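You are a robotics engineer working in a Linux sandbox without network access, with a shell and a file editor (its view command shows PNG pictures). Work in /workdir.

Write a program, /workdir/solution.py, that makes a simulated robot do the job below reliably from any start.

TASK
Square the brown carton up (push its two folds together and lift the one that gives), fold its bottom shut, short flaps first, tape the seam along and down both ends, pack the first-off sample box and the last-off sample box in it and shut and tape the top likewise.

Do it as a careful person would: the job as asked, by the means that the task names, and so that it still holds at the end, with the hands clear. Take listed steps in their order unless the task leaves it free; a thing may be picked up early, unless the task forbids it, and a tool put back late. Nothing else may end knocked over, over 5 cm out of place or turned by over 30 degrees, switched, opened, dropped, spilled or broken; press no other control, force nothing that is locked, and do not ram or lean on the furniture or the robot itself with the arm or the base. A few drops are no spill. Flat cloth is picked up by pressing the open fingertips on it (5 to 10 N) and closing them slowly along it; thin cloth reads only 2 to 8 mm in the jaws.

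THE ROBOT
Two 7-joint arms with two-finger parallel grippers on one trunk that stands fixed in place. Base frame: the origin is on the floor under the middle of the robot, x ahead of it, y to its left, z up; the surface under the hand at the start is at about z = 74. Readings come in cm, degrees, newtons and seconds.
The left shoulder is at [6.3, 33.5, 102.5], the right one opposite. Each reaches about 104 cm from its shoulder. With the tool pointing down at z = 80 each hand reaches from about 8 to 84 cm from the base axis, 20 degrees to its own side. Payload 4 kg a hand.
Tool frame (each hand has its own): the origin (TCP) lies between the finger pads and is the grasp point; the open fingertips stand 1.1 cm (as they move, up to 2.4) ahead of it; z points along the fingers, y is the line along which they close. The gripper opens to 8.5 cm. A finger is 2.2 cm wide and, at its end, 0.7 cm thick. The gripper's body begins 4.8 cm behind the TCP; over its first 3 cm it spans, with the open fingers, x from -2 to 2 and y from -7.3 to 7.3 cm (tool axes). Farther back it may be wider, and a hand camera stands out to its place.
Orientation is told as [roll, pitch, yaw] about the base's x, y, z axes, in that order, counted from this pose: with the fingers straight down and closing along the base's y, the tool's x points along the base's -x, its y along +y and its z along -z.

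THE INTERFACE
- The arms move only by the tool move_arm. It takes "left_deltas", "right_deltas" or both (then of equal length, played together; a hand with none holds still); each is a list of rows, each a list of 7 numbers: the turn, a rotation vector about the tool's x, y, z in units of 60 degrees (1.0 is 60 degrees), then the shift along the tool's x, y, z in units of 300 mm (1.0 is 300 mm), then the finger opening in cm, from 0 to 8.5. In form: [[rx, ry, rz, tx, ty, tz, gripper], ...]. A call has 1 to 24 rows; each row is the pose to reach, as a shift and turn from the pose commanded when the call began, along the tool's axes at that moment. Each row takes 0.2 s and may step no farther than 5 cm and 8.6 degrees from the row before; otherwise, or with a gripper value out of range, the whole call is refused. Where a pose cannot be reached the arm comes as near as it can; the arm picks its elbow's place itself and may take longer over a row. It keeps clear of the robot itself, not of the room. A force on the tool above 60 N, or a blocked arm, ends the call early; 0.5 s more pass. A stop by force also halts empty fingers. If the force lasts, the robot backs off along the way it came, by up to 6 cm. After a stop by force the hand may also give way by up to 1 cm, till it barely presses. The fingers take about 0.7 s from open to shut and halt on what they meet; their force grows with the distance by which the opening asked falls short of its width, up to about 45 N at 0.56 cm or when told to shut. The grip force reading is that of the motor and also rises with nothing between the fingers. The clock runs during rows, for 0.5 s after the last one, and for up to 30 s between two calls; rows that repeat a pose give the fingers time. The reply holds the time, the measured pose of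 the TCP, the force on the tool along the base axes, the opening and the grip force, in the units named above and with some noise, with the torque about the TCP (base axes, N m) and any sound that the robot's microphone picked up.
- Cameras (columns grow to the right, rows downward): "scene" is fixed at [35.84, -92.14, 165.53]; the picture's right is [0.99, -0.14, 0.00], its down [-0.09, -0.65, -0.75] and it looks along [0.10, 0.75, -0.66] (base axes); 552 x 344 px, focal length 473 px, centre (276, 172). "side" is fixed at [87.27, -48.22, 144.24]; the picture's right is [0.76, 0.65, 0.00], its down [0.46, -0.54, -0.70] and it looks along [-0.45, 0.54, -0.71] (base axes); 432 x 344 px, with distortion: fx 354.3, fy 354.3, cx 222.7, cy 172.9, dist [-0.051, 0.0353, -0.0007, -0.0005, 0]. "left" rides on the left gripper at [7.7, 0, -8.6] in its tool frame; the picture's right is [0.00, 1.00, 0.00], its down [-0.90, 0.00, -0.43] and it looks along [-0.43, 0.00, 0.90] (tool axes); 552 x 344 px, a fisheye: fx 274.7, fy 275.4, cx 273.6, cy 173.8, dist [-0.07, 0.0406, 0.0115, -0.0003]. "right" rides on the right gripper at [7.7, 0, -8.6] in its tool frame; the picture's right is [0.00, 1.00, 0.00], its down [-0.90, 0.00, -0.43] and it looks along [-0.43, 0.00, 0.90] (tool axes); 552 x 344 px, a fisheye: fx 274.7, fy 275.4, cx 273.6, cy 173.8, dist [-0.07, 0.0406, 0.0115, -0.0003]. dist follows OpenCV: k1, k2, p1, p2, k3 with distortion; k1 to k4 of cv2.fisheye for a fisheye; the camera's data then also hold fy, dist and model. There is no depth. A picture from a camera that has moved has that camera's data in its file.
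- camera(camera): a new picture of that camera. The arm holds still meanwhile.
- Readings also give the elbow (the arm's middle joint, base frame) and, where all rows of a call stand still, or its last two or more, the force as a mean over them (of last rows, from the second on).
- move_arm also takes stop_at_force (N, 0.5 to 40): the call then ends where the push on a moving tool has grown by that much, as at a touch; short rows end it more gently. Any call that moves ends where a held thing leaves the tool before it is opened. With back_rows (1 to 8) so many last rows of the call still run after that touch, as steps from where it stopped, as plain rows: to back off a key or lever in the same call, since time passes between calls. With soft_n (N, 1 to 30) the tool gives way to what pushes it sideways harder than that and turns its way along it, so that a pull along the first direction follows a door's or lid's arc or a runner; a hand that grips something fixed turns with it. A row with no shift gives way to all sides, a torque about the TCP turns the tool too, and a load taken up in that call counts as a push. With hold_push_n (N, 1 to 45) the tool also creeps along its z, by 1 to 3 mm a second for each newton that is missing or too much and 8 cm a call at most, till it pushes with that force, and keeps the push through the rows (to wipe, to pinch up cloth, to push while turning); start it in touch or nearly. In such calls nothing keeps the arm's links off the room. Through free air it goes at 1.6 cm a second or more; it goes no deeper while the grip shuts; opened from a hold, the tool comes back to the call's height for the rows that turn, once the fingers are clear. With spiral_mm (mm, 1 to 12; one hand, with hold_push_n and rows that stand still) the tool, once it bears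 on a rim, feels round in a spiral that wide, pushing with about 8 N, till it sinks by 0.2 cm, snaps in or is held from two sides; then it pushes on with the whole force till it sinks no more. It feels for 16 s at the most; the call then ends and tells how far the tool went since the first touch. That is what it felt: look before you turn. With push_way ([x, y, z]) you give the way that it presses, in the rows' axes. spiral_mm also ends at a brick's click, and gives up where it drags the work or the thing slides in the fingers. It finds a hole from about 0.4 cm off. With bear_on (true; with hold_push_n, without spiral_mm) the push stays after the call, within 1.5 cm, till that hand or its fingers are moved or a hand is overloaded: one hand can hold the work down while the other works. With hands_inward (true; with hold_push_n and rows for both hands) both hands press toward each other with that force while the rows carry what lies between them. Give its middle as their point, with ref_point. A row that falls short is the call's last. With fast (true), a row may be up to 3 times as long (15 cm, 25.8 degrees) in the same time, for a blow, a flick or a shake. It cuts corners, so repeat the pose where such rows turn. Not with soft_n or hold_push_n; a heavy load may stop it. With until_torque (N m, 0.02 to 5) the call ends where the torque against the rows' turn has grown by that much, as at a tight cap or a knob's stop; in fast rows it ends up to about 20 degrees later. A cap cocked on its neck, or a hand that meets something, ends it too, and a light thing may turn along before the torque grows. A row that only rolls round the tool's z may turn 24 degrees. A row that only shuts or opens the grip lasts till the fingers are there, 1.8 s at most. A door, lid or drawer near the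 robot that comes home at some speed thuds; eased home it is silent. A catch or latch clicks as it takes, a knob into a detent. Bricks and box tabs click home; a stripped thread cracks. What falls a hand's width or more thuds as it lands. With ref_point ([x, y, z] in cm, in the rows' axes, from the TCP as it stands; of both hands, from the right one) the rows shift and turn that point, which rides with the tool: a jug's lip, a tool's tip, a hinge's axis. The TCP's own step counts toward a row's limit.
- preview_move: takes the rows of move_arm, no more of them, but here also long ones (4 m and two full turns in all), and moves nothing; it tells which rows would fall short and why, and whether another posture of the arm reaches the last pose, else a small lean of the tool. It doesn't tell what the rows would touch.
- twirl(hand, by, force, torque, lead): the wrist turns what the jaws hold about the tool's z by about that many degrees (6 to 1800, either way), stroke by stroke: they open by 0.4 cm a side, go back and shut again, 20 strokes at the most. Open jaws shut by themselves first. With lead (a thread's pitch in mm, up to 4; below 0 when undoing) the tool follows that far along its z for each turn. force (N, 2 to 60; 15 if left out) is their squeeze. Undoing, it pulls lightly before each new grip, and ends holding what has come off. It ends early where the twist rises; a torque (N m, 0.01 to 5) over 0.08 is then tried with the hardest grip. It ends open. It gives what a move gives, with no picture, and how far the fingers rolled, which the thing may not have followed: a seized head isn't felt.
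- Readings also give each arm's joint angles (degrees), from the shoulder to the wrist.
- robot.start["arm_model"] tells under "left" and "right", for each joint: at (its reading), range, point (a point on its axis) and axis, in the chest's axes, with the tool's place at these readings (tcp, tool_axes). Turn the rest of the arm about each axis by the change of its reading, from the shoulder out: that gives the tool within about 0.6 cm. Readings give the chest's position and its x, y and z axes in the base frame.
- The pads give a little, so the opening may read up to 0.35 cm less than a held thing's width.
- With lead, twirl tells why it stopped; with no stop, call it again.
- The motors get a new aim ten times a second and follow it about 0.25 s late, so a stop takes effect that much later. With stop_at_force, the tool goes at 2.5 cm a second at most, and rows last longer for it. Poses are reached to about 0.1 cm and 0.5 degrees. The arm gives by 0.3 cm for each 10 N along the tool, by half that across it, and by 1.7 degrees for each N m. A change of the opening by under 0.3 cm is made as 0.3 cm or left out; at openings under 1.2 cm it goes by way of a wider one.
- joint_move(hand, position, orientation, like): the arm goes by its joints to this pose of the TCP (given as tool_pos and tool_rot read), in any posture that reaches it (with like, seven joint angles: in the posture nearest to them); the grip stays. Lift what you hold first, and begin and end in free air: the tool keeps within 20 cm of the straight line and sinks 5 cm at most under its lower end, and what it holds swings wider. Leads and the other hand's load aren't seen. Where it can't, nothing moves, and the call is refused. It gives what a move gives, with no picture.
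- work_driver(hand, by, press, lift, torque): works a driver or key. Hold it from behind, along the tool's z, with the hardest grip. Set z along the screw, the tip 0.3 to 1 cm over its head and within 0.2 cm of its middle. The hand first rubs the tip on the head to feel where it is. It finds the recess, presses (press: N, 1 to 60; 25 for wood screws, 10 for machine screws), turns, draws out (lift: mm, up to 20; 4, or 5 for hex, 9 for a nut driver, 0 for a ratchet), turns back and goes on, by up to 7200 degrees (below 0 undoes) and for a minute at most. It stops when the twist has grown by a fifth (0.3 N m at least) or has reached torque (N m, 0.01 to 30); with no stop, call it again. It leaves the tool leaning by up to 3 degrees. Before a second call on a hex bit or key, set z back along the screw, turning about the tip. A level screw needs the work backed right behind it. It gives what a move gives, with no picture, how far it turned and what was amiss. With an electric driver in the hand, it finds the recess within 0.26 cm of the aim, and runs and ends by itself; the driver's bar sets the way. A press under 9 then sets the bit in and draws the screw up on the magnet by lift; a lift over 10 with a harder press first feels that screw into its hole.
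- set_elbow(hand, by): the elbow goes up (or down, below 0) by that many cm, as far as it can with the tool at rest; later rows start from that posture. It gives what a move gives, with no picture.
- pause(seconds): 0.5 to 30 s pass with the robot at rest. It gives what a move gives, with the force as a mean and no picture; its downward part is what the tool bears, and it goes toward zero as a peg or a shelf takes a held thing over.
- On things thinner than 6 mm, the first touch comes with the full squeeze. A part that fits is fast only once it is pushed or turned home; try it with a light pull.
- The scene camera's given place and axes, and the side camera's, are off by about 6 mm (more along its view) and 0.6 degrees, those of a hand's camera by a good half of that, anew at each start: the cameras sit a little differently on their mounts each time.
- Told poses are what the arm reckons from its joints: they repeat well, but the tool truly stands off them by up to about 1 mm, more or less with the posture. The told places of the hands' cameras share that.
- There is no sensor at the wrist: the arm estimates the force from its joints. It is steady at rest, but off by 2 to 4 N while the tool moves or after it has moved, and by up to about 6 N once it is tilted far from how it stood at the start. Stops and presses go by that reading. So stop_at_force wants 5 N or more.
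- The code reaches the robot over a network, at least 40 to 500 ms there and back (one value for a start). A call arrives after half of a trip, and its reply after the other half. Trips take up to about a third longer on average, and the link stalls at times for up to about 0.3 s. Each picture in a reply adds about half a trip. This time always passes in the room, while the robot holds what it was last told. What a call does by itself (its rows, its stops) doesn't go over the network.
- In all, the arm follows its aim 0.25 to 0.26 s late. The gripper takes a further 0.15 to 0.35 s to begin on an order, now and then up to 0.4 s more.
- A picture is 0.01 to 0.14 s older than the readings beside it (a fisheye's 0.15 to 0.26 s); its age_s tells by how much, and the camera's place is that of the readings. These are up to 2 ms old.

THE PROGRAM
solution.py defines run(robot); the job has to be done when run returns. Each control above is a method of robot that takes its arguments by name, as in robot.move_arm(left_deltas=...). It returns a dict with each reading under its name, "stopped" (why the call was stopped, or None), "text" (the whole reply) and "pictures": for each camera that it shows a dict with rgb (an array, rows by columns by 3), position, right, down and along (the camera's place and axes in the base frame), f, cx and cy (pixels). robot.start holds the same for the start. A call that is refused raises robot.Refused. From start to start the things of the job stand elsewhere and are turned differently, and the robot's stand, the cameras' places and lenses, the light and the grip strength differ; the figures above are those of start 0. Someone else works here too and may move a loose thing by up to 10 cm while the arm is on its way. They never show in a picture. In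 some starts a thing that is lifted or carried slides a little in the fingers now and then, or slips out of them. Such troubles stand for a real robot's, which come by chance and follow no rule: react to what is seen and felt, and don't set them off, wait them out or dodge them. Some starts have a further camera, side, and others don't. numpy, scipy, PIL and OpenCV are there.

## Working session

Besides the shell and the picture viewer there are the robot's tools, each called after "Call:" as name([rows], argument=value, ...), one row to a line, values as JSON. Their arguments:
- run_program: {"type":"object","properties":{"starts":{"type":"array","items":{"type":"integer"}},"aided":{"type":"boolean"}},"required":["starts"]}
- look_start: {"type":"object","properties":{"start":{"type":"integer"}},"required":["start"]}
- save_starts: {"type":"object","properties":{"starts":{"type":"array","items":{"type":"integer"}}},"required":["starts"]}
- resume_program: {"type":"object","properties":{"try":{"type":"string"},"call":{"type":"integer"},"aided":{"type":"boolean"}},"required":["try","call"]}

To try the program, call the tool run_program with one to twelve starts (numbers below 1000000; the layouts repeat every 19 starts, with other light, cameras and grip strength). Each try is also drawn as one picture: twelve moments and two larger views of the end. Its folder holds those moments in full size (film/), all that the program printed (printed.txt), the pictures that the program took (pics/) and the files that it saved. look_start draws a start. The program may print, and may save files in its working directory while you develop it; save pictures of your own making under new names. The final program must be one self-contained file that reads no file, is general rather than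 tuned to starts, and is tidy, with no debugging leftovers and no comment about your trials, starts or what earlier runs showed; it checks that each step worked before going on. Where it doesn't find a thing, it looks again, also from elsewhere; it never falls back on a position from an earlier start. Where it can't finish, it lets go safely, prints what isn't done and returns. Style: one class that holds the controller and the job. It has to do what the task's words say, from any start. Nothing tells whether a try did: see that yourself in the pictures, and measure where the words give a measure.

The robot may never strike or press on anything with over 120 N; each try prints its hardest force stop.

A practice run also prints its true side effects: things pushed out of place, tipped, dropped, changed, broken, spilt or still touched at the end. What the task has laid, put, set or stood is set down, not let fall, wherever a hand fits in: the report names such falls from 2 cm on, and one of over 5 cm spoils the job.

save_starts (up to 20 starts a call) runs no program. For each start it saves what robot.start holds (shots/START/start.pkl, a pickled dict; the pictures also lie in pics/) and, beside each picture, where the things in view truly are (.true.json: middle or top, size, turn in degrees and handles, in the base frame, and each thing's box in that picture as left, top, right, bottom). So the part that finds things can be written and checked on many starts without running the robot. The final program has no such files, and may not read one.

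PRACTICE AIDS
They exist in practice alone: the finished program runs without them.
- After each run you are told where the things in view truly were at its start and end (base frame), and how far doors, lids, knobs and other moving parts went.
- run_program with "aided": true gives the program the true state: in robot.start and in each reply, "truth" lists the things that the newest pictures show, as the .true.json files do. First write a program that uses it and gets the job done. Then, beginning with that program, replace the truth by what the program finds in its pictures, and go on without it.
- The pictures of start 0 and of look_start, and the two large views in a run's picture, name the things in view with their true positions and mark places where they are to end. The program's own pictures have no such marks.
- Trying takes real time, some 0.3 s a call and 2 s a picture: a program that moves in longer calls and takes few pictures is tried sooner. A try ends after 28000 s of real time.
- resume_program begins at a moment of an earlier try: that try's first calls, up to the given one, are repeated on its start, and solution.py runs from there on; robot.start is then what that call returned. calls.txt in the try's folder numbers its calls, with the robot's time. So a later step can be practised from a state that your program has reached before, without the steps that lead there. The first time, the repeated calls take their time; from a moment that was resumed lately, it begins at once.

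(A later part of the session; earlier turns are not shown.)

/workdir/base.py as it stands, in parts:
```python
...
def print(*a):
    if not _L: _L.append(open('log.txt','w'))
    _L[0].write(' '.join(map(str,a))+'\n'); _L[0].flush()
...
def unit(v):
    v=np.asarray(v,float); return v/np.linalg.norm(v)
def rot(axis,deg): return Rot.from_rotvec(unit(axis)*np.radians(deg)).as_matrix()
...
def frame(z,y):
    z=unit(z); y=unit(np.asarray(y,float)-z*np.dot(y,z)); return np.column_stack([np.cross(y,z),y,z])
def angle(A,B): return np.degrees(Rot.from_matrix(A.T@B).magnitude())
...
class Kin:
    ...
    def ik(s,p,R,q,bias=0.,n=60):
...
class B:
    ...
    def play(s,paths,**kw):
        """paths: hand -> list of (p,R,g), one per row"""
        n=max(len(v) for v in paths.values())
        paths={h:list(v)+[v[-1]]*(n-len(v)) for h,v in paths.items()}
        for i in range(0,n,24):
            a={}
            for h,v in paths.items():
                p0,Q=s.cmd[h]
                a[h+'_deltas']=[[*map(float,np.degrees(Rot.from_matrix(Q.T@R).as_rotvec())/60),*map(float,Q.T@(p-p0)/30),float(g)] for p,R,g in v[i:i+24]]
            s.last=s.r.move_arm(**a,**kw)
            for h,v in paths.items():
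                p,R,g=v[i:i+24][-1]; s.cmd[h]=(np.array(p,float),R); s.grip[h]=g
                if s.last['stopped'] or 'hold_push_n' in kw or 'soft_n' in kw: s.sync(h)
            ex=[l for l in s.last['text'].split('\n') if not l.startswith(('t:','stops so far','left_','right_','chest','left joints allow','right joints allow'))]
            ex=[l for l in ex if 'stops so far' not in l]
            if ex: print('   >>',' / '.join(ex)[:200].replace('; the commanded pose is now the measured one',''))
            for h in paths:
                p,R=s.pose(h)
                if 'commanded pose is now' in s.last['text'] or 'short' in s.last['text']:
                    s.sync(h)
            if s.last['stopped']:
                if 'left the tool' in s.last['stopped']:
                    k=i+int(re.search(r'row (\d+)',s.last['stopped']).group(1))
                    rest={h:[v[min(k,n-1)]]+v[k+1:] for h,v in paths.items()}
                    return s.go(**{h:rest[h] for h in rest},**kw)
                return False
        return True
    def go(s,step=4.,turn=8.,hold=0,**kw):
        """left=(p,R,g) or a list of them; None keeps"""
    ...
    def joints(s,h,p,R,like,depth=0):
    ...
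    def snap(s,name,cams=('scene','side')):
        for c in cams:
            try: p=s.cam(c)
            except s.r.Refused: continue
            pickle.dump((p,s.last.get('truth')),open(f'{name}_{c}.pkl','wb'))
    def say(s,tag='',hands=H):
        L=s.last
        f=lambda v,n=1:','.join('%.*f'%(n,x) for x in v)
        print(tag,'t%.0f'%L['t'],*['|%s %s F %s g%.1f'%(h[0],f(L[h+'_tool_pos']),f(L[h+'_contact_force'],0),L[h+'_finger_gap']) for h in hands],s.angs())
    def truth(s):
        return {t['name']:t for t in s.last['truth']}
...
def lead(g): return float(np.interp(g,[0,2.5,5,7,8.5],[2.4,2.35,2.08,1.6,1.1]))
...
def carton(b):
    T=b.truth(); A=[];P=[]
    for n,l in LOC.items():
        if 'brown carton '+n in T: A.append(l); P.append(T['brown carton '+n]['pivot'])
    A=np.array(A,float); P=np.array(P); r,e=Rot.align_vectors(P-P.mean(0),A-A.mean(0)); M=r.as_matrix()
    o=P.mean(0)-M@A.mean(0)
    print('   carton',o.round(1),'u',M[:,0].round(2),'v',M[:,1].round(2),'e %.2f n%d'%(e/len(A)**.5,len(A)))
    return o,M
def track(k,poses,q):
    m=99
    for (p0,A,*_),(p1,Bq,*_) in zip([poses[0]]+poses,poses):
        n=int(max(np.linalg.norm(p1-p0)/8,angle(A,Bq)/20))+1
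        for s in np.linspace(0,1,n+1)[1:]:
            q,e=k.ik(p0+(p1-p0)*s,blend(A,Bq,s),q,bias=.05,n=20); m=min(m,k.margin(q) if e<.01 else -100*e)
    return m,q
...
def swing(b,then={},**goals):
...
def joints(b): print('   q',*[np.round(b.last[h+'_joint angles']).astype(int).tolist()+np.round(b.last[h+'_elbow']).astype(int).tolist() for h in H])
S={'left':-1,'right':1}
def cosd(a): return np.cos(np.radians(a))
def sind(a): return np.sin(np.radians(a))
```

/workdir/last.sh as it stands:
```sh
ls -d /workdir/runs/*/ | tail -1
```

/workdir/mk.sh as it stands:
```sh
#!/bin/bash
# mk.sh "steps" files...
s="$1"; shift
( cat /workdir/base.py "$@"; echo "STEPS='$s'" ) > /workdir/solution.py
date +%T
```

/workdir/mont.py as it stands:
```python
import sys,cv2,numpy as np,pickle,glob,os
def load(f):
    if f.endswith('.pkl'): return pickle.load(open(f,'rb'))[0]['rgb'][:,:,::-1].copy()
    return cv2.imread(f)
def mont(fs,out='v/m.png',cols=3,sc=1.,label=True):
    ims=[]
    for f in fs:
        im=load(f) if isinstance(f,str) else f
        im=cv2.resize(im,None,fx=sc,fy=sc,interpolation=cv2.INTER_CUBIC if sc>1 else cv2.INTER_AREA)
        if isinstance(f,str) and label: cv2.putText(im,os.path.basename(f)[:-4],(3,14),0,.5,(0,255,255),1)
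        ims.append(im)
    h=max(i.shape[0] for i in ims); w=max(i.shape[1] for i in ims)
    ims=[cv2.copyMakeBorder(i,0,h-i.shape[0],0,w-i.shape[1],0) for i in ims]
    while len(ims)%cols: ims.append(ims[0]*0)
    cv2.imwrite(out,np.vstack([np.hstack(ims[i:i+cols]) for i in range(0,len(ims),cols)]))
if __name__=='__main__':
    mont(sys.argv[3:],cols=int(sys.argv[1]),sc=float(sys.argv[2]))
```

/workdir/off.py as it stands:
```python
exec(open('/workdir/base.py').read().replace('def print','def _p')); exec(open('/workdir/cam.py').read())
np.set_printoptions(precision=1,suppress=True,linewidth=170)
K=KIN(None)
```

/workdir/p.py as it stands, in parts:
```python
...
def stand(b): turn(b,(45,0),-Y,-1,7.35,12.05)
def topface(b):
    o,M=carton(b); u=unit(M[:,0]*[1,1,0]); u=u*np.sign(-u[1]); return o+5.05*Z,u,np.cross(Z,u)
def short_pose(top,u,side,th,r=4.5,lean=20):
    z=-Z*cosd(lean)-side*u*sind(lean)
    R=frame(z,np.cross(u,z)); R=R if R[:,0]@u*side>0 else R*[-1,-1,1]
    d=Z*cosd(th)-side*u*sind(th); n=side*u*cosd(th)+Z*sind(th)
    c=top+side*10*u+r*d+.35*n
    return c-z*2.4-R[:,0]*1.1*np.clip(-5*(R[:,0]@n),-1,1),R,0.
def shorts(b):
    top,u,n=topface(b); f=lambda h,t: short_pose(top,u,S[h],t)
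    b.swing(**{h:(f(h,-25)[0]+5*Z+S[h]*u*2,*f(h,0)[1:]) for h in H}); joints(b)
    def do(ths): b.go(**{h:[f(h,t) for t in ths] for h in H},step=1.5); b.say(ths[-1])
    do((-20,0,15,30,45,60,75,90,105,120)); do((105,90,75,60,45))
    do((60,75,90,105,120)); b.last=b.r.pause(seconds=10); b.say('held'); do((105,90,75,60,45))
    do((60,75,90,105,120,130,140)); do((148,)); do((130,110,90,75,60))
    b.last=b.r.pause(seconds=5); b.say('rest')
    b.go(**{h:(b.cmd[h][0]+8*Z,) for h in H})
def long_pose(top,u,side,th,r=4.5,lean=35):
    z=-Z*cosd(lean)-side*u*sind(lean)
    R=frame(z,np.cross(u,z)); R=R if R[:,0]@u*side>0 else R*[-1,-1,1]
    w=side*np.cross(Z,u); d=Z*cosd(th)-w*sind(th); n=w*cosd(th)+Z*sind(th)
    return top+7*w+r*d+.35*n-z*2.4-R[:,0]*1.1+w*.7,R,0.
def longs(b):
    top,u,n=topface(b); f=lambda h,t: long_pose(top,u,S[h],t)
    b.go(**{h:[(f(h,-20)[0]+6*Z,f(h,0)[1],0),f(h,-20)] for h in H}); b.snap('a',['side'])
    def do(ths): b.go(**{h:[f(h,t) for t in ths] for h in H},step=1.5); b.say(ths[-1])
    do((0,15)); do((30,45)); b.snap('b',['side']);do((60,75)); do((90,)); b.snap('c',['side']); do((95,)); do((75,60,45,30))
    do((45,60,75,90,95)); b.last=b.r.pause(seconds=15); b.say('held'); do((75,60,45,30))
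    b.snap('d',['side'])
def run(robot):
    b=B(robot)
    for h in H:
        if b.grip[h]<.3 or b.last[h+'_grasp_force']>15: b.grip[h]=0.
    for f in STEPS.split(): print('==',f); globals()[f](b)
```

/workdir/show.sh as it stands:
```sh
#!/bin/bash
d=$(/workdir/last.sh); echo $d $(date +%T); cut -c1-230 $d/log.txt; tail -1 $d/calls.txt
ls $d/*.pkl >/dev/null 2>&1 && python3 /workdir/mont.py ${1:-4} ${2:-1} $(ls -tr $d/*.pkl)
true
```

```bash
cd /workdir
cat runs/018_start3/calls.txt | sed -n 14,30p | tr '\n' ';'
cat > t8.py <<'EOF'
exec(open('off.py').read())
import itertools,sys
from multiprocessing import Pool
k=K['right']
def make(beta,sg,ga=-6.):
    z=X*sind(beta)-Z*cosd(beta); R=frame(z,Y*sg); p=np.array([ga,-1.76,0.])
    Rg=R.T; rl=R.T@(np.array([14.15,-5.05,0])-p)
    def gun(at,t,s):
        c=np.cross(Z,s); A=-Z*cosd(t)+s*sind(t); Q=np.column_stack([A,np.cross(c,A),c])@Rg.T
        return np.array(at)-Q@rl,Q
    return gun
def one(a):
    C,az,beta,sg=a; gun=make(beta,sg); s=rot(Z,az)@X; out=[]
    for top in (84.9,91.9):
        path=[(-12.5,-5,20),(-11.5,0,15),(-5,1.2,0),(0,1.2,-15),(10,1.2,-45),(11.5,-5,-58)]
        P=[gun(np.array([*C,0])+s*x+Z*(top+z),t,s) for x,z,t in path]
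        W=np.array([p-31*R[:,2] for p,R in P]); d=np.linalg.norm(W-k.pt[1],axis=1)
        if d.min()<27.5 or d.max()>69: return None
        bestm=(-99,None)
        for j5,j6 in((0,70),(-70,70),(70,70),(0,-50)):
            q=None
            for j7 in(-60,60):
                q,e=k.ik(*P[3],[np.degrees(np.arctan2(W[3,1]+33,W[3,0]-6)),40,0,90,j5,j6,j7],bias=.3,n=40)
                if e<.005: break
            else: continue
            m=min(track(k,P[3::-1],q)[0],track(k,P[3:],q)[0])
            if m>bestm[0]: bestm=(m,q)
        out.append((bestm[0],bestm[1],W,d))
    m=min(o[0] for o in out); W=np.vstack([o[2] for o in out])
    return m,a,out[0][1],W[:,0].min(),W[:,0].max(),W[:,2].min(),out[0][2][0],out[0][2][-1]
A=list(itertools.product([(45,-14),(45,0),(45,12)],[90,115,135,160,180,205,230,250,270],[-35,-18,0,20],[-1,1]))
with Pool(2) as p: res=[r for r in p.map(one,A) if r and r[0]>5]
for r in sorted(res,key=lambda r:-r[0])[:45]: print(round(r[0]),r[1],r[2].round().astype(int),'wx %.0f..%.0f wz %.0f'%r[3:6],r[6].round(),r[7].round())
EOF
time python3 t8.py
```

```text
14 43.2 s move_arm;15 49.4 s move_arm;16 50.2 s move_arm;17 51.8 s move_arm;18 53.2 s move_arm;19 57.7 s move_arm;20 60.1 s move_arm;21 61.5 s move_arm;22 66.0 s move_arm;23 69.7 s move_arm;24 71.5 s move_arm;25 73.4 s move_arm;26 84.0 s pause;27 85.8 s move_arm;28 88.1 s move_arm;29 89.0 s move_arm;30 91.2 s move_arm;21 ((45, 12), 180, -35, 1) [  4  72 -32  99  85 -92   9] wx 33..61 wz 81 [ 61. -13.  81.] [ 33. -13.  84.]
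21 ((45, 12), 180, -35, -1) [  1  75 -37  99 -92  88  10] wx 33..61 wz 81 [ 61. -13.  81.] [ 33. -13.  84.]
19 ((45, 12), 135, -35, 1) [   8   88  -55  121 -128   98 -103] wx 19..39 wz 81 [ 39. -18.  81.] [19.  2. 84.]
18 ((45, 12), 135, 20, -1) [  31   24  -40  125  -43  -49 -127] wx -1..43 wz 99 [ 43. -27. 108.] [-1. 17. 99.]
17 ((45, 12), 135, -35, -1) [  10   86  -53  121 -129  100   75] wx 19..39 wz 81 [ 39. -18.  81.] [19.  2. 84.]
17 ((45, 12), 160, -35, -1) [   3   76  -40  114 -111   89   38] wx 25..52 wz 81 [ 52. -17.  81.] [25. -8. 84.]
17 ((45, 12), 160, -35, 1) [  7  73 -34 114  67 -95  36] wx 25..52 wz 81 [ 52. -17.  81.] [25. -8. 84.]
17 ((45, 12), 90, -35, -1) [ 96  72  36 104 104  89  17] wx 20..20 wz 81 [20. -4. 81.] [20. 24. 84.]
17 ((45, 12), 90, -35, 1) [ 95  71  34 104 -75 -90  17] wx 20..20 wz 81 [20. -4. 81.] [20. 24. 84.]
16 ((45, 12), 135, 20, 1) [ 84  20  29 127 -23 -34  20] wx -1..43 wz 99 [ 43. -27. 108.] [-1. 17. 99.]
15 ((45, -14), 205, -35, -1) [-30  82 -50  86 -47 102 -33] wx 45..71 wz 81 [ 71. -30.  81.] [ 45. -42.  84.]
12 ((45, 12), 115, -35, -1) [ 95  77  46 120 125  95 -20] wx 17..29 wz 81 [ 29. -14.  81.] [17. 12. 84.]
12 ((45, 12), 115, -35, 1) [ 93  75  43 120 -54 -98 -18] wx 17..29 wz 81 [ 29. -14.  81.] [17. 12. 84.]
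12 ((45, 0), 180, -35, 1) [-13  72 -34 107 100 -93   8] wx 33..61 wz 81 [ 61. -25.  81.] [ 33. -25.  84.]
12 ((45, 0), 180, -35, -1) [-15  74 -37 107 -79  89   7] wx 33..61 wz 81 [ 61. -25.  81.] [ 33. -25.  84.]
12 ((45, -14), 180, -35, -1) [-35  75 -38 107 -63  93  -3] wx 33..61 wz 81 [ 61. -39.  81.] [ 33. -39.  84.]
12 ((45, -14), 180, -35, 1) [-33  73 -35 107 115 -96  -2] wx 33..61 wz 81 [ 61. -39.  81.] [ 33. -39.  84.]
9 ((45, 12), 135, 0, -1) [  26   43  -43  135  -14  -87 -135] wx 4..39 wz 93 [ 39. -26.  98.] [ 4.  9. 93.]
9 ((45, 12), 160, 20, 1) [-14  53 -87 125 147  37 -86] wx 1..60 wz 99 [ 60. -24. 108.] [ 1. -3. 99.]
9 ((45, 12), 160, 20, -1) [ -10   38  -69  125   -6  -29 -123] wx 1..60 wz 99 [ 60. -24. 108.] [ 1. -3. 99.]
9 ((45, -14), 205, -35, 1) [ -27   79  -43   86  129 -106  -29] wx 45..71 wz 81 [ 71. -30.  81.] [ 45. -42.  84.]
8 ((45, 12), 135, -18, -1) [  19   66  -47  132   18 -107 -120] wx 11..38 wz 88 [ 38. -22.  89.] [11.  4. 88.]
8 ((45, 12), 135, 0, 1) [ 69  34  16 136 -11 -78   8] wx 4..39 wz 93 [ 39. -26.  98.] [ 4.  9. 93.]
7 ((45, 12), 135, -18, 1) [  19   66  -47  132   18 -107   60] wx 11..38 wz 88 [ 38. -22.  89.] [11.  4. 88.]
7 ((45, 12), 90, -18, -1) [ 94  57  25 105 102  82  30] wx 16..16 wz 88 [16. -7. 89.] [16. 31. 88.]
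7 ((45, 12), 90, -18, 1) [ 95  58  27 105 -78 -81  30] wx 16..16 wz 88 [16. -7. 89.] [16. 31. 88.]
real	0m8.854s
user	0m15.107s
sys	0m0.067s
```

```bash
cd /workdir && python3 mont.py 4 .8 shots/{1,2,5,6,7,9,12,14}/pics/000_scene.png
```

```text
(no output)
```

View /workdir/v/m.png

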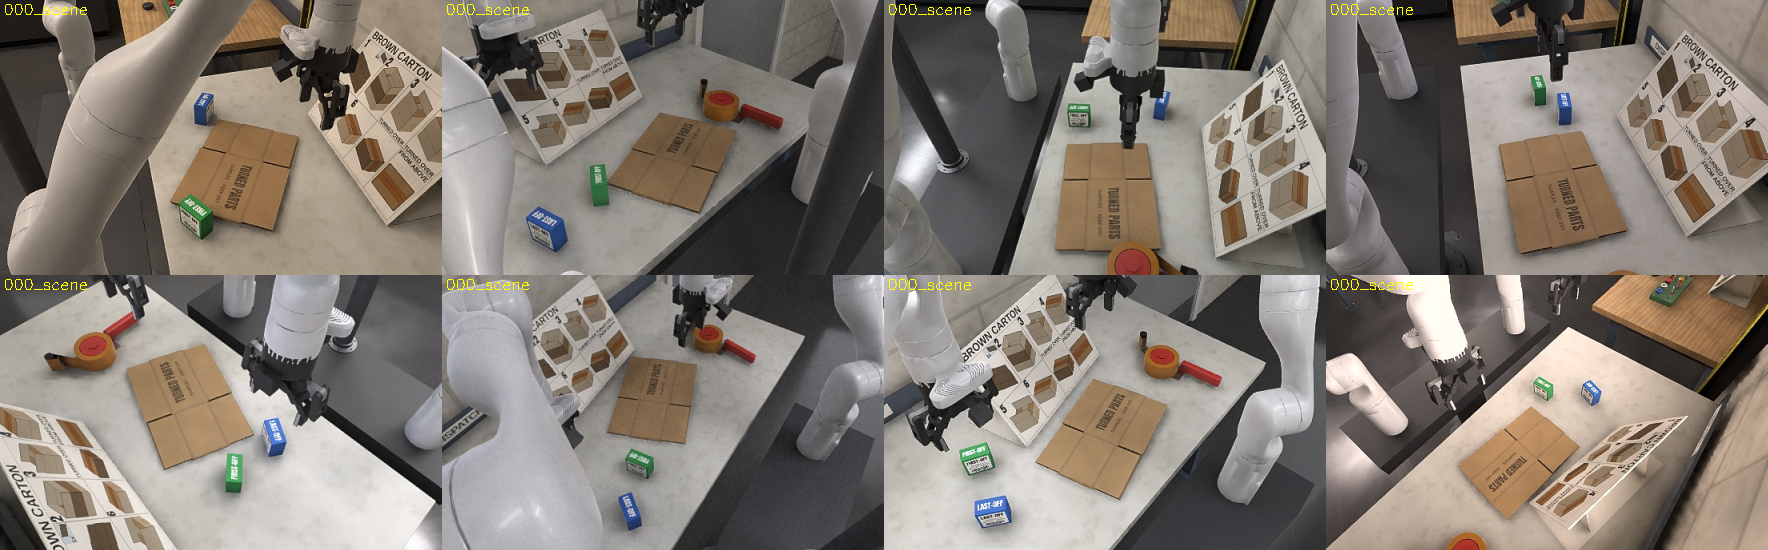

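```bash
cd /workdir
python3 - <<'EOF'
s=open('p.py').read()
a=s.index('def topface'); z=s.index('def run(robot)')
new='''def topface(b):
    o,M=carton(b); u=unit(M[:,0]*[1,1,0]); u=u*np.sign(u[0]-u[1]*.3); return o+5.05*Z,u,np.cross(Z,u)
def slide(b,C=(46,9),az=-8):
    top,u,n=topface(b); u2=rot(Z,az)@X; ang=np.degrees(np.arctan2(np.cross(u,u2)[2],u@u2))
    R=frame(-Z,-u); R=R if R[0,0]>0 else R*[-1,-1,1]
    def pose(s,dz=0,g=0):
        Q=rot(Z,ang*s); return top+(np.array([*C,top[2]])-top)*s-10.17*Q@u+(4.8+dz)*Z,Q@R,g
    b.swing(left=pose(0,7,5),right=(np.array([45,-28,106.]),frame(-Z,-Y),0))
    b.go(left=pose(0,0,5),step=2); b.go(left=pose(0),hold=3); b.say('pinch')
    b.go(left=[pose(s) for s in np.linspace(0,1,13)[1:]],turn=6,hold=1); b.say('slid')
    b.go(left=pose(1,0,3),hold=2); b.go(left=pose(1,7,3)); b.say('off'); joints(b)
    T=b.truth(); print({k[13:]:t['pivot'] for k,t in T.items() if 'pivot' in t})
def flap_pose(hinge,w,th,r=4.5,lean=15):
    z=-Z*cosd(lean)-w*sind(lean)
    R=frame(z,np.cross(w,z)); R=R if R[:,0]@w>0 else R*[-1,-1,1]
    d=Z*cosd(th)-w*sind(th); n=w*cosd(th)+Z*sind(th)
    return hinge+r*d+.35*n-z*2.4-R[:,0]*1.1*np.clip(-5*(R[:,0]@n),-1,1),R,0.
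def shorts(b):
    top,u,n=topface(b); f=lambda h,t: flap_pose(top+S[h]*10*u,S[h]*u,t)
    b.swing(**{h:(f(h,-25)[0]+5*Z,*f(h,0)[1:]) for h in H}); joints(b)
    def do(ths): b.go(**{h:[f(h,t) for t in ths] for h in H},step=1.5); b.say(ths[-1])
    do((-25,0,15,30,45,60,75,90,105,118)); b.last=b.r.pause(seconds=8); do((105,90,75,60,45))
    b.go(**{h:(b.cmd[h][0]+7*Z,) for h in H})
def longs(b):
    top,u,n=topface(b); f=lambda t,r=5: flap_pose(top-7*n+2*u,-n,t,r,38)
    R=frame(-Z,u); R=R if R[:,0]@n>0 else R*[-1,-1,1]
    L=lambda z:(top+2.5*n+(z+1.1)*Z,R,8.5)
    b.swing(left=L(10),right=(f(-25)[0]+6*Z-3*n,*f(0)[1:])); joints(b)
    b.go(left=L(5)); b.go(left=L(-.3),right=f(-25),step=1.5); b.say('shorts held')
    b.go(right=[f(t) for t in (0,15,30,45)],step=1); b.say(45); b.snap('a',['side'])
    b.go(right=[f(t,4) for t in (60,75,88)],step=1); b.say(88)
    z=-Z*cosd(20)+u*sind(20); R2=frame(z,n); R2=R2 if R2[:,0]@u<0 else R2*[-1,-1,1]
    def L2(y,h): return top-6*u+(y-4.25)*n+(h+.38)*Z-z*1.1,R2,8.5
    b.go(left=L(10)); b.say('left up')
    b.swing(left=L2(9.5,10)); joints(b)
    b.go(left=[L2(9.5,5),L2(7.35,5.3),L2(6,5.2),L2(4.8,4.4),L2(4.25,3.2),L2(4.25,1.6)],step=1); b.say('folded')
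    b.go(left=L2(4.25,-.5),step=.3,stop_at_force=15); b.say('pressed'); print(b.pose('left')[0]-L2(4.25,0)[0])
    b.go(right=(b.cmd['right'][0]+8*Z-8*n,)); b.say('right off'); b.snap('b',['side','left'])
BETA=-18; GA=-7.5
def grasp(Gm,G):
    R=frame(Gm[:,0]*sind(BETA)-Z*cosd(BETA),-Gm[:,1]); return G+Gm@[GA,-1.76,.3],R
GP,GR=grasp(np.eye(3),np.zeros(3))
def gun(at,t,s):
    c=np.cross(Z,s); A=-Z*cosd(t)+s*sind(t); Q=np.column_stack([A,np.cross(c,A),c])
    return at+Q@(GP-[14.15,-5.05,0]),Q@GR,0.
def pick(b):
    G=np.array([42.8,-39.1,76.9]); p,R=grasp(rot(Z,19),G)
    b.swing(right=(p+14*Z,R,5.)); b.go(right=(p+4*Z,)); b.go(right=(p,),step=1.5); b.say('at gun'); b.go(right=(None,None,0),hold=4); b.say('grip',['right'])
    b.go(right=(p+16*Z,),step=2); print(b.truth().get('red tape gun')); joints(b)
    top,u,n=topface(b); s=-u
    b.go(right=[gun(top+12*u-24*n+3*Z,-35,s),gun(top+13.5*u-14*n+2*Z,5,s),gun(top+13.5*u+2*Z,5,s)]); joints(b); b.say('ready'); print(b.truth().get('red tape gun'))
'''
open('p.py','w').write(s[:a]+new+s[z:])
EOF
./mk.sh "slide shorts longs pick" p.py
```

```text
06:40:09
```

Call:
resume_program(try="runs/018_start3", call=21, aided=true)

```text
start 3: the program crashed; ended at 81 s after 9 calls; force stops 0; side effects: none; picture: runs/019_start3/film.png
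truly, at the start (base frame, cm): brown carton middle [43.5, 1.8, 74.2], turned -79.0 degrees; first-off sample box middle [33.0, 26.8, 77.4], turned 150.0 degrees; brown carton inside top [39.1, 0.9, 81.3], turned -79.0 degrees; last-off sample box middle [54.5, 23.0, 77.4], turned 91.0 degrees; brown carton back wall middle [46.2, -11.9, 75.1], turned to 178.0 degrees (shut 90.0, open 0.0); brown carton back bottom flap middle [37.8, -13.6, 75.1], turned to 0.0 degrees (shut 90.0, open 0.0); brown carton right wall middle [46.8, -14.9, 74.4], turned to 2.0 degrees (shut 90.0, open 0.0); brown carton back top flap middle [54.7, -10.2, 75.1], turned to 0.0 degrees (shut 90.0, open 0.0); brown carton right bottom flap middle [38.7, -16.5, 74.4], turned to -0.0 degrees (shut 90.0, open 0.0); brown carton right top flap middle [54.9, -13.2, 74.4], turned to -0.0 degrees (shut 90.0, open 0.0); brown carton left wall middle [42.9, 4.8, 74.8], turned to 2.0 degrees (shut 90.0, open 0.0); brown carton front bottom flap middle [35.0, 0.1, 74.2], turned to 0.0 degrees (shut 90.0, open 0.0); brown carton left bottom flap middle [34.8, 3.1, 74.8], turned to 0.0 degrees (shut 90.0, open 0.0); brown carton front top flap middle [51.9, 3.5, 74.2], turned to 0.0 degrees (shut 90.0, open 0.0); brown carton left top flap middle [51.0, 6.4, 74.8], turned to 0.0 degrees (shut 90.0, open 0.0); leaflet middle [75.4, -3.9, 87.3], turned -91.0 degrees
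truly, at the end (base frame, cm): brown carton middle [45.1, 3.0, 86.1], turned -1.0 degrees; first-off sample box middle [33.0, 26.8, 77.4], turned 150.0 degrees; brown carton inside top [45.2, 10.2, 90.6], turned -1.0 degrees; last-off sample box middle [54.5, 23.0, 77.4], turned 91.0 degrees; brown carton left bottom flap middle [35.9, 10.3, 94.4], turned to -0.3 degrees (shut 90.0, open 0.0); brown carton right bottom flap middle [56.3, 10.0, 94.4], turned to -0.0 degrees (shut 90.0, open 0.0); brown carton front bottom flap middle [45.1, 3.0, 94.8], turned to 0.1 degrees (shut 90.0, open 0.0); brown carton back bottom flap middle [47.1, 17.3, 94.8], turned to 0.0 degrees (shut 90.0, open 0.0); brown carton left wall middle [35.9, 10.3, 86.1], turned to 82.7 degrees (shut 90.0, open 0.0); brown carton right wall middle [56.3, 10.0, 86.1], turned to 82.7 degrees (shut 90.0, open 0.0); brown carton back wall middle [47.1, 17.3, 86.1], turned to 97.3 degrees (shut 90.0, open 0.0); brown carton left top flap middle [35.9, 10.3, 77.9], turned to 0.0 degrees (shut 90.0, open 0.0); brown carton right top flap middle [56.3, 10.0, 77.9], turned to -0.0 degrees (shut 90.0, open 0.0); leaflet middle [75.4, -3.9, 87.3], turned -91.0 degrees; brown carton front top flap middle [45.1, 3.1, 77.5], turned to 0.7 degrees (shut 90.0, open 0.0); brown carton back top flap middle [47.1, 17.3, 77.5], turned to -0.1 degrees (shut 90.0, open 0.0)
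truly, parts that move: brown carton back wall turns from 90 (shut) to 0 (open) degrees: 178 at the start, 45.4 to 178 on the way, 97.3 at the end; brown carton back bottom flap turns from 90 (shut) to 0 (open) degrees: 0 at the start, 0 to 0 on the way, 0 at the end; brown carton right wall turns from 90 (shut) to 0 (open) degrees: 2 at the start, 2 to 134.6 on the way, 82.7 at the end; brown carton back top flap turns from 90 (shut) to 0 (open) degrees: 0 at the start, -0.1 to 0.1 on the way, -0.1 at the end; brown carton right bottom flap turns from 90 (shut) to 0 (open) degrees: -0 at the start, -0 to -0 on the way, -0 at the end; brown carton right top flap turns from 90 (shut) to 0 (open) degrees: -0 at the start, -0 to -0 on the way, -0 at the end; brown carton left wall turns from 90 (shut) to 0 (open) degrees: 2 at the start, 2 to 134.6 on the way, 82.7 at the end; brown carton front bottom flap turns from 90 (shut) to 0 (open) degrees: 0 at the start, 0 to 0.2 on the way, 0.1 at the end
Traceback (most recent call last):
  File "solution.py", line 307, in run
    for f in STEPS.split(): print('==',f); globals()[f](b)
                                           ~~~~~~~~~~~~^^^
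  File "solution.py", line 271, in shorts
    b.swing(**{h:(f(h,-25)[0]+5*Z,*f(h,0)[1:]) for h in H}); joints(b)
    ~~~~~~~^^^^^^^^^^^^^^^^^^^^^^^^^^^^^^^^^^^^^^^^^^^^^^^^
  File "solution.py", line 200, in swing
    return b.play(paths)
           ~~~~~~^^^^^^^
  File "solution.py", line 77, in play
    s.last=s.r.move_arm(**a,**kw)
           ~~~~~~~~~~~~^^^^^^^^^^
Refused: row 1 steps farther than a row can; nothing moved
```

```bash
cd /workdir && ./show.sh 3
```

```text
/workdir/runs/019_start3/ 06:42:30
== slide
   carton [45.   0.  86.1] u [-0.01 -1.   -0.  ] v [-0.  0. -1.] e 0.33 n11
pinch t68 |l 45.1,10.2,95.9 F -1,0,-0 g0.4 |r 45.1,-28.0,106.0 F -1,0,-1 g0.0 |C 38.5,0.1,86.1 y-86.0 t90 W85.0 B 0,-0,0,0 T 0,-0,0,0
slid t75 |l 35.9,10.4,95.9 F -2,0,-0 g0.4 |r 45.1,-28.0,106.0 F -1,0,-1 g0.0 |C 45.1,2.9,86.1 y-1.0 t90 W82.7 B -0,-0,0,0 T 0,-0,1,-0
off t78 |l 35.9,10.5,103.0 F 1,0,-1 g3.0 |r 45.1,-28.0,106.0 F -1,0,-2 g0.0 |C 45.1,3.0,86.1 y-1.0 t90 W82.7 B -0,-0,0,0 T 0,-0,1,-0
   q [41, 10, 5, 98, -1, 71, -118, 12, 29, 144] [2, 12, -7, 90, 2, 78, -9, 15, -33, 144]
{'left bottom flap': [35.9, 10.3, 90.8], 'front bottom flap': [45.1, 3.0, 91.2], 'back bottom flap': [47.1, 17.3, 91.2], 'left wall': [37.0, 17.2, 86.1], 'back wall': [57.0, 16.9, 86.1], 'right bottom flap': [56.3, 10.0, 90.8], 'l
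== shorts
   carton [46.1 10.2 86.1] u [ 1.   -0.05 -0.  ] v [-0. -0. -1.] e 0.64 n11
   swing right margin -86 [ 33.  86.   5.   2. -20. 117. -53.]
   >> right hand out of reach, approached as far as the arm can: row 8 (row 8: joint 6 at its end (1 is at the shoulder); short by 0.7 cm and 0.0 degrees)
29 80.6 s move_arm
```

View /workdir/v/m.png

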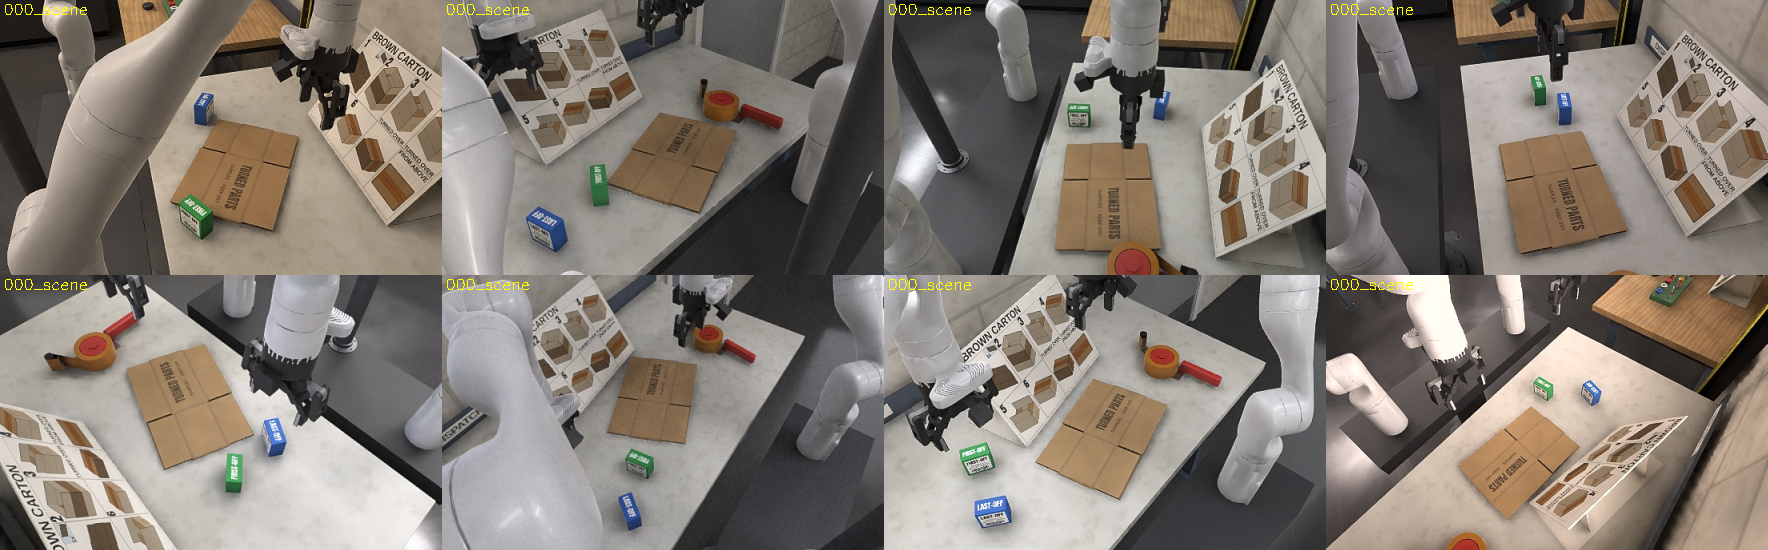

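```bash
cd /workdir
python3 - <<'EOF'
s=open('p.py').read()
s=s.replace("BETA=-18;",'''def yaw(b,C=(46,9),az=-8):
    b.go(left=(b.cmd['left'][0]+9*Z,)); b.say('released')
    top,u,n=topface(b); u2=rot(Z,az)@X; ang=np.degrees(np.arctan2(np.cross(u,u2)[2],u@u2))
    def pose(h,s,gap,dz=0):
        w=S[h]*u; R=frame(-Z*cosd(4)-w*sind(4),np.cross(w,Z)); R=R if R[:,0]@w>0 else R*[-1,-1,1]
        p=w*(10.35+gap)+(dz-3)*Z-R[:,2]*lead(6)+R[:,0]*1.1; Q=rot(Z,ang*s)
        return top+(np.array([*C,top[2]])-top)*s+Q@p,Q@R,6.
    way={h:[pose(h,s,-.3,.5) for s in np.linspace(0,1,10)] for h in H}
    b.swing(then=way,**{h:pose(h,0,2,11) for h in H})
    b.go(**{h:[pose(h,0,2),pose(h,0,.4)] for h in H},step=3); b.go(**{h:pose(h,0,-.3) for h in H},step=.3); b.say('squeeze')
    b.go(**way,turn=6); b.say('yawed'); joints(b)
    b.go(**{h:[pose(h,1,-.3,0)]*2+[pose(h,1,.5),pose(h,1,2)] for h in H},step=1)
    b.go(left=pose('left',1,2,11),right=[pose('right',1,2,11),(pose('right',1,2,14)[0]-25*Y,)]); b.say('off')
def straddle(b):
    top,u,n=topface(b)
    z=-Z*cosd(20)+u*sind(20); R2=frame(z,n); R2=R2 if R2[:,0]@u<0 else R2*[-1,-1,1]
    def L2(h): return top-6*u+(h+.38)*Z-z*1.1,R2,8.5
    b.swing(left=L2(9)); b.go(left=L2(1.5),step=1.5); b.say('half')
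    b.go(left=L2(-.5),step=.3,stop_at_force=15); b.say('pressed'); print(b.pose('left')[0]-L2(0)[0]); b.snap('c',['left'])
BETA=-18;''')
s=s.replace("u=u*np.sign(u[0]-u[1]*.3)","u=u*np.sign(u[0]-u[1])")
s=s.replace("top+S[h]*10*u,S[h]*u,t)","top+S[h]*10*u-.35*Z,S[h]*u,t,lean=20)")
open('p.py','w').write(s)
s=open('base.py').read()
s=s.replace("""            a={}
            for h,v in paths.items():
                p0,Q=s.cmd[h]
""","""            a={}
            for h,v in paths.items():
                p0,Q=s.cmd[h]
                if np.linalg.norm(v[i][0]-p0)>4.95 or angle(v[i][1],Q)>8.55: return s.go(**{h:v[i:] for h,v in paths.items()},step=4.9,turn=8.5,**kw)
""")
open('base.py','w').write(s)
EOF
./mk.sh "shorts longs yaw straddle pick" p.py
```

```text
06:43:35
```

Call:
resume_program(try="runs/018_start3", call=21, aided=true)

```text
start 3: the program ran to its end; ended at 158 s after 38 calls; force stops 0; side effects: sample tape gun is still touched; sample carton back bottom is still touched; picture: runs/020_start3/film.png
truly, at the start (base frame, cm): brown carton middle [43.5, 1.8, 74.2], turned -79.0 degrees; first-off sample box middle [33.0, 26.8, 77.4], turned 150.0 degrees; brown carton inside top [39.1, 0.9, 81.3], turned -79.0 degrees; last-off sample box middle [54.5, 23.0, 77.4], turned 91.0 degrees; brown carton back wall middle [46.2, -11.9, 75.1], turned to 178.0 degrees (shut 90.0, open 0.0); brown carton back bottom flap middle [37.8, -13.6, 75.1], turned to 0.0 degrees (shut 90.0, open 0.0); brown carton right wall middle [46.8, -14.9, 74.4], turned to 2.0 degrees (shut 90.0, open 0.0); brown carton back top flap middle [54.7, -10.2, 75.1], turned to 0.0 degrees (shut 90.0, open 0.0); brown carton right bottom flap middle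 [38.7, -16.5, 74.4], turned to -0.0 degrees (shut 90.0, open 0.0); brown carton right top flap middle [54.9, -13.2, 74.4], turned to -0.0 degrees (shut 90.0, open 0.0); brown carton left wall middle [42.9, 4.8, 74.8], turned to 2.0 degrees (shut 90.0, open 0.0); brown carton front bottom flap middle [35.0, 0.1, 74.2], turned to 0.0 degrees (shut 90.0, open 0.0); brown carton left bottom flap middle [34.8, 3.1, 74.8], turned to 0.0 degrees (shut 90.0, open 0.0); brown carton front top flap middle [51.9, 3.5, 74.2], turned to 0.0 degrees (shut 90.0, open 0.0); brown carton left top flap middle [51.0, 6.4, 74.8], turned to 0.0 degrees (shut 90.0, open 0.0); leaflet middle [75.4, -3.9, 87.3], turned -91.0 degrees
truly, at the end (base frame, cm): brown carton middle [43.9, 1.3, 86.2], turned -8.0 degrees; first-off sample box middle [33.0, 26.8, 77.4], turned 150.0 degrees; brown carton inside top [44.9, 8.5, 90.7], turned -8.0 degrees; last-off sample box middle [54.5, 23.0, 77.4], turned 91.0 degrees; brown carton left bottom flap middle [38.4, 9.2, 92.3], turned to 66.8 degrees (shut 90.0, open 0.0); brown carton back bottom flap middle [46.7, 15.5, 94.8], turned to -1.4 degrees (shut 90.0, open 0.0); brown carton front bottom flap middle [43.9, 1.3, 94.9], turned to -1.0 degrees (shut 90.0, open 0.0); brown carton left wall middle [35.2, 9.9, 86.2], turned to 86.7 degrees (shut 90.0, open 0.0); red tape gun middle [65.0, 8.0, 107.2], turned 84.0 degrees; brown carton back wall middle [46.7, 15.4, 86.1], turned to 93.3 degrees (shut 90.0, open 0.0); brown carton right bottom flap middle [52.2, 7.6, 92.3], turned to 65.6 degrees (shut 90.0, open 0.0); brown carton left top flap middle [35.2, 9.8, 77.9], turned to 0.0 degrees (shut 90.0, open 0.0); brown carton right wall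 middle [55.4, 6.9, 86.2], turned to 86.7 degrees (shut 90.0, open 0.0); brown carton back top flap middle [46.7, 15.3, 77.5], turned to 0.4 degrees (shut 90.0, open 0.0); brown carton front top flap middle [43.9, 1.3, 77.6], turned to 1.0 degrees (shut 90.0, open 0.0); brown carton right top flap middle [55.4, 6.8, 77.9], turned to -0.0 degrees (shut 90.0, open 0.0)
truly, parts that move: brown carton back wall turns from 90 (shut) to 0 (open) degrees: 178 at the start, 91 to 178 on the way, 93.3 at the end; brown carton back bottom flap turns from 90 (shut) to 0 (open) degrees: 0 at the start, -2.2 to 0 on the way, -1.4 at the end; brown carton right wall turns from 90 (shut) to 0 (open) degrees: 2 at the start, 2 to 89 on the way, 86.7 at the end; brown carton back top flap turns from 90 (shut) to 0 (open) degrees: 0 at the start, 0 to 2.5 on the way, 0.4 at the end; brown carton right bottom flap turns from 90 (shut) to 0 (open) degrees: -0 at the start, -0 to 111.2 on the way, 65.6 at the end; brown carton right top flap turns from 90 (shut) to 0 (open) degrees: -0 at the start, -0 to -0 on the way, -0 at the end; brown carton left wall turns from 90 (shut) to 0 (open) degrees: 2 at the start, 2 to 89 on the way, 86.7 at the end; brown carton front bottom flap turns from 90 (shut) to 0 (open) degrees: 0 at the start, -1.7 to 5.4 on the way, -1 at the end
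```

```bash
cd /workdir && ./show.sh 2
```

```text
/workdir/runs/020_start3/ 06:46:12
== shorts
   carton [45.   0.  86.1] u [-0.01 -1.   -0.  ] v [-0.  0. -1.] e 0.33 n11
   q [15, 15, 4, 98, -23, 65, -91, 17, 31, 143] [18, 15, 8, 99, -24, 65, -91, 16, -30, 143]
118 t70 |l 45.1,5.6,91.8 F -0,1,3 g0.0 |r 45.0,-5.5,92.0 F 2,2,4 g0.0 |C 37.8,0.4,86.1 y-90.0 t90 W87.2 B 112,110,-0,-0 T 0,-0,1,0
45 t80 |l 45.1,9.1,96.1 F 0,2,-0 g0.0 |r 44.9,-8.9,96.2 F 0,4,-1 g0.0 |C 37.7,0.5,86.1 y-90.0 t90 W87.2 B 66,66,-0,-0 T 0,-0,1,0
== longs
   carton [44.9  0.1 86.1] u [-0.03 -1.   -0.  ] v [-0.  0. -1.] e 0.37 n11
   q [32, 32, -11, 68, 6, 81, -41, 25, 22, 138] [52, 10, -32, 113, 49, 65, 70, 11, -28, 144]
shorts held t92 |l 47.4,0.0,92.0 F -1,1,3 g8.5 |r 33.1,-1.6,96.9 F -2,2,-2 g0.0 |C 37.7,0.4,86.1 y-90.0 t90 W87.3 B 90,90,-0,-0 T 0,-0,1,0
45 t95 |l 47.4,0.1,92.1 F 0,2,4 g8.5 |r 39.1,-1.9,96.6 F -5,-1,-2 g0.0 |C 41.0,0.0,86.1 y-83.0 t90 W87.2 B 90,90,5,-0 T 0,-0,-0,2
88 t97 |l 47.4,0.1,92.1 F 1,1,4 g8.5 |r 41.2,-1.9,94.3 F -2,-1,-1 g0.0 |C 43.3,0.0,86.1 y-77.0 t90 W87.2 B 90,90,3,-0 T 0,-0,-1,2
left up t98 |l 47.4,0.1,102.3 F 0,2,-0 g8.5 |r 41.2,-1.8,94.3 F -0,-1,-2 g0.0 |C 43.4,0.1,86.1 y-78.0 t90 W87.4 B 73,66,1,-0 T 0,-0,-1,2
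   q [22, 24, 4, 83, -23, 68, -100, 22, 27, 141] [46, 22, -22, 117, 65, 47, 65, 17, -22, 142]
folded t105 |l 45.1,6.5,94.8 F -1,3,11 g8.6 |r 41.2,-1.8,94.3 F -1,-1,-3 g0.0 |C 42.9,0.0,86.1 y-58.0 t90 W86.9 B 66,66,-1,-0 T 0,-0,-1,1
pressed t107 |l 45.1,6.4,92.2 F -1,1,4 g8.5 |r 41.2,-1.8,94.3 F -2,1,-3 g0.0 |C 42.9,0.0,86.2 y-53.0 t90 W87.2 B 92,66,-2,-0 T 0,-0,0,1
[ 0.04493356 -0.02360368 -0.36076617]
right off t108 |l 45.1,6.4,92.2 F 1,0,4 g8.5 |r 33.2,-1.6,102.3 F 2,2,-3 g0.0 |C 42.9,0.0,86.1 y-53.0 t90 W87.2 B 92,66,-2,-0 T 0,-0,0,1
== yaw
released t110 |l 45.0,6.5,101.1 F 0,1,-1 g8.5 |r 33.3,-1.6,102.3 F 1,0,-2 g0.0 |C 42.9,0.0,86.1 y-53.0 t90 W87.2 B 66,66,-2,-0 T 0,-0,0,1
   carton [48.8  4.1 86.1] u [ 0.59 -0.8  -0.  ] v [-0.  0. -1.] e 0.35 n11
squeeze t120 |l 41.9,13.3,89.9 F -4,6,0 g6.0 |r 55.7,-5.3,90.0 F 5,-4,1 g6.0 |C 43.0,-0.2,86.1 y-53.0 t90 W89.0 B 66,66,-2,-0 T 0,-0,0,1
yawed t123 |l 34.5,10.6,90.3 F -7,2,-0 g6.0 |r 57.5,7.3,90.6 F 6,-1,-1 g6.0 |C 45.0,1.8,86.6 y-7.0 t90 W88.9 B 66,66,-2,-0 T 0,-0,0,1
   q [89, 27, 68, 119, -32, 52, -175, 7, 13, 139] [37, 58, 2, 39, -4, 86, -44, 35, -12, 125]
   >> right hand out of reach, approached as far as the arm can: row 3 (row 3: joint 4 at its end (1 is at the shoulder); short by 2.3 cm and 0.0 degrees)
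off t126 |l 32.5,11.0,100.9 F -2,-1,-1 g6.0 |r 59.5,7.0,98.7 F 1,0,0 g6.0 |C 44.9,1.9,86.1 y-7.0 t90 W87.4 B 66,66,-2,-0 T 0,-0,0,1
== straddle
   carton [46.   9.  86.1] u [ 0.99 -0.13 -0.  ] v [-0. -0. -1.] e 0.33 n11
half t138 |l 39.8,9.7,95.3 F -6,2,28 g8.6 |r 59.4,7.0,98.7 F -0,2,-0 g6.0 |C 44.8,1.8,86.1 y-7.0 t90 W87.2 B 66,66,-2,0 T 0,-0,1,0
   >> stopped in row 5 (left hand): the force on the tool changed by as much as was asked; the commanded pose now lies on the row's line, as far along as the tool got
pressed t140 |l 40.0,9.8,95.0 F -1,0,2 g8.5 |r 59.5,7.1,98.7 F -1,1,-0 g6.0 |C 44.7,1.6,86.2 y-5.0 t90 W86.8 B 66,66,-1,-1 T 0,-0,1,0
[0.32555762 0.00242785 2.41923072]
== pick
at gun t147 |l 40.0,9.8,95.0 F -1,0,2 g8.5 |r 36.2,-43.1,77.1 F -0,1,2 g5.0 |C 42.8,0.8,86.2 y-12.0 t90 W86.5 B 67,66,-2,-2 T 0,-0,1,0
grip t149 |r 36.2,-43.1,77.2 F 0,3,2 g2.2 |C 42.8,0.8,86.2 y-12.0 t90 W86.5 B 67,66,-2,-2 T 0,-0,1,0
{'name': 'red tape gun', 'centre': [41.6, -39.5, 86.5], 'size': [30.7, 12.5, 5.8], 'yaw': 18.0, 'tilt': 46, 'foot_top_z': [73.4, 99.7], 'handles': [[36.0, -43.2, 93.3]]}
   q [80, 14, 42, 117, 8, 38, 142, 8, 23, 143] [-9, 21, 2, 107, 9, 68, 25, 21, -36, 142]
   carton [44.7  7.8 86.1] u [ 0.97 -0.23  0.  ] v [ 0. -0. -1.] e 0.39 n11
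   q [80, 14, 42, 118, 8, 38, 142, 8, 23, 143] [-4, 51, -22, 95, -111, 79, -32, 38, -36, 129]
ready t158 |l 40.0,9.8,95.0 F -2,1,3 g8.5 |r 62.7,3.3,114.6 F 1,0,-9 g2.2 |C 43.9,1.3,86.2 y-8.0 t90 W86.7 B 67,66,-1,-1 T 0,-0,1,0
{'name': 'red tape gun', 'centre': [65.0, 8.0, 107.2], 'size': [30.7, 12.5, 5.8], 'yaw': 84.0, 'tilt': 122, 'foot_top_z': [92.2, 122.3], 'handles': [[62.8, 3.3, 115.3]]}
59 157.9 s move_arm
```

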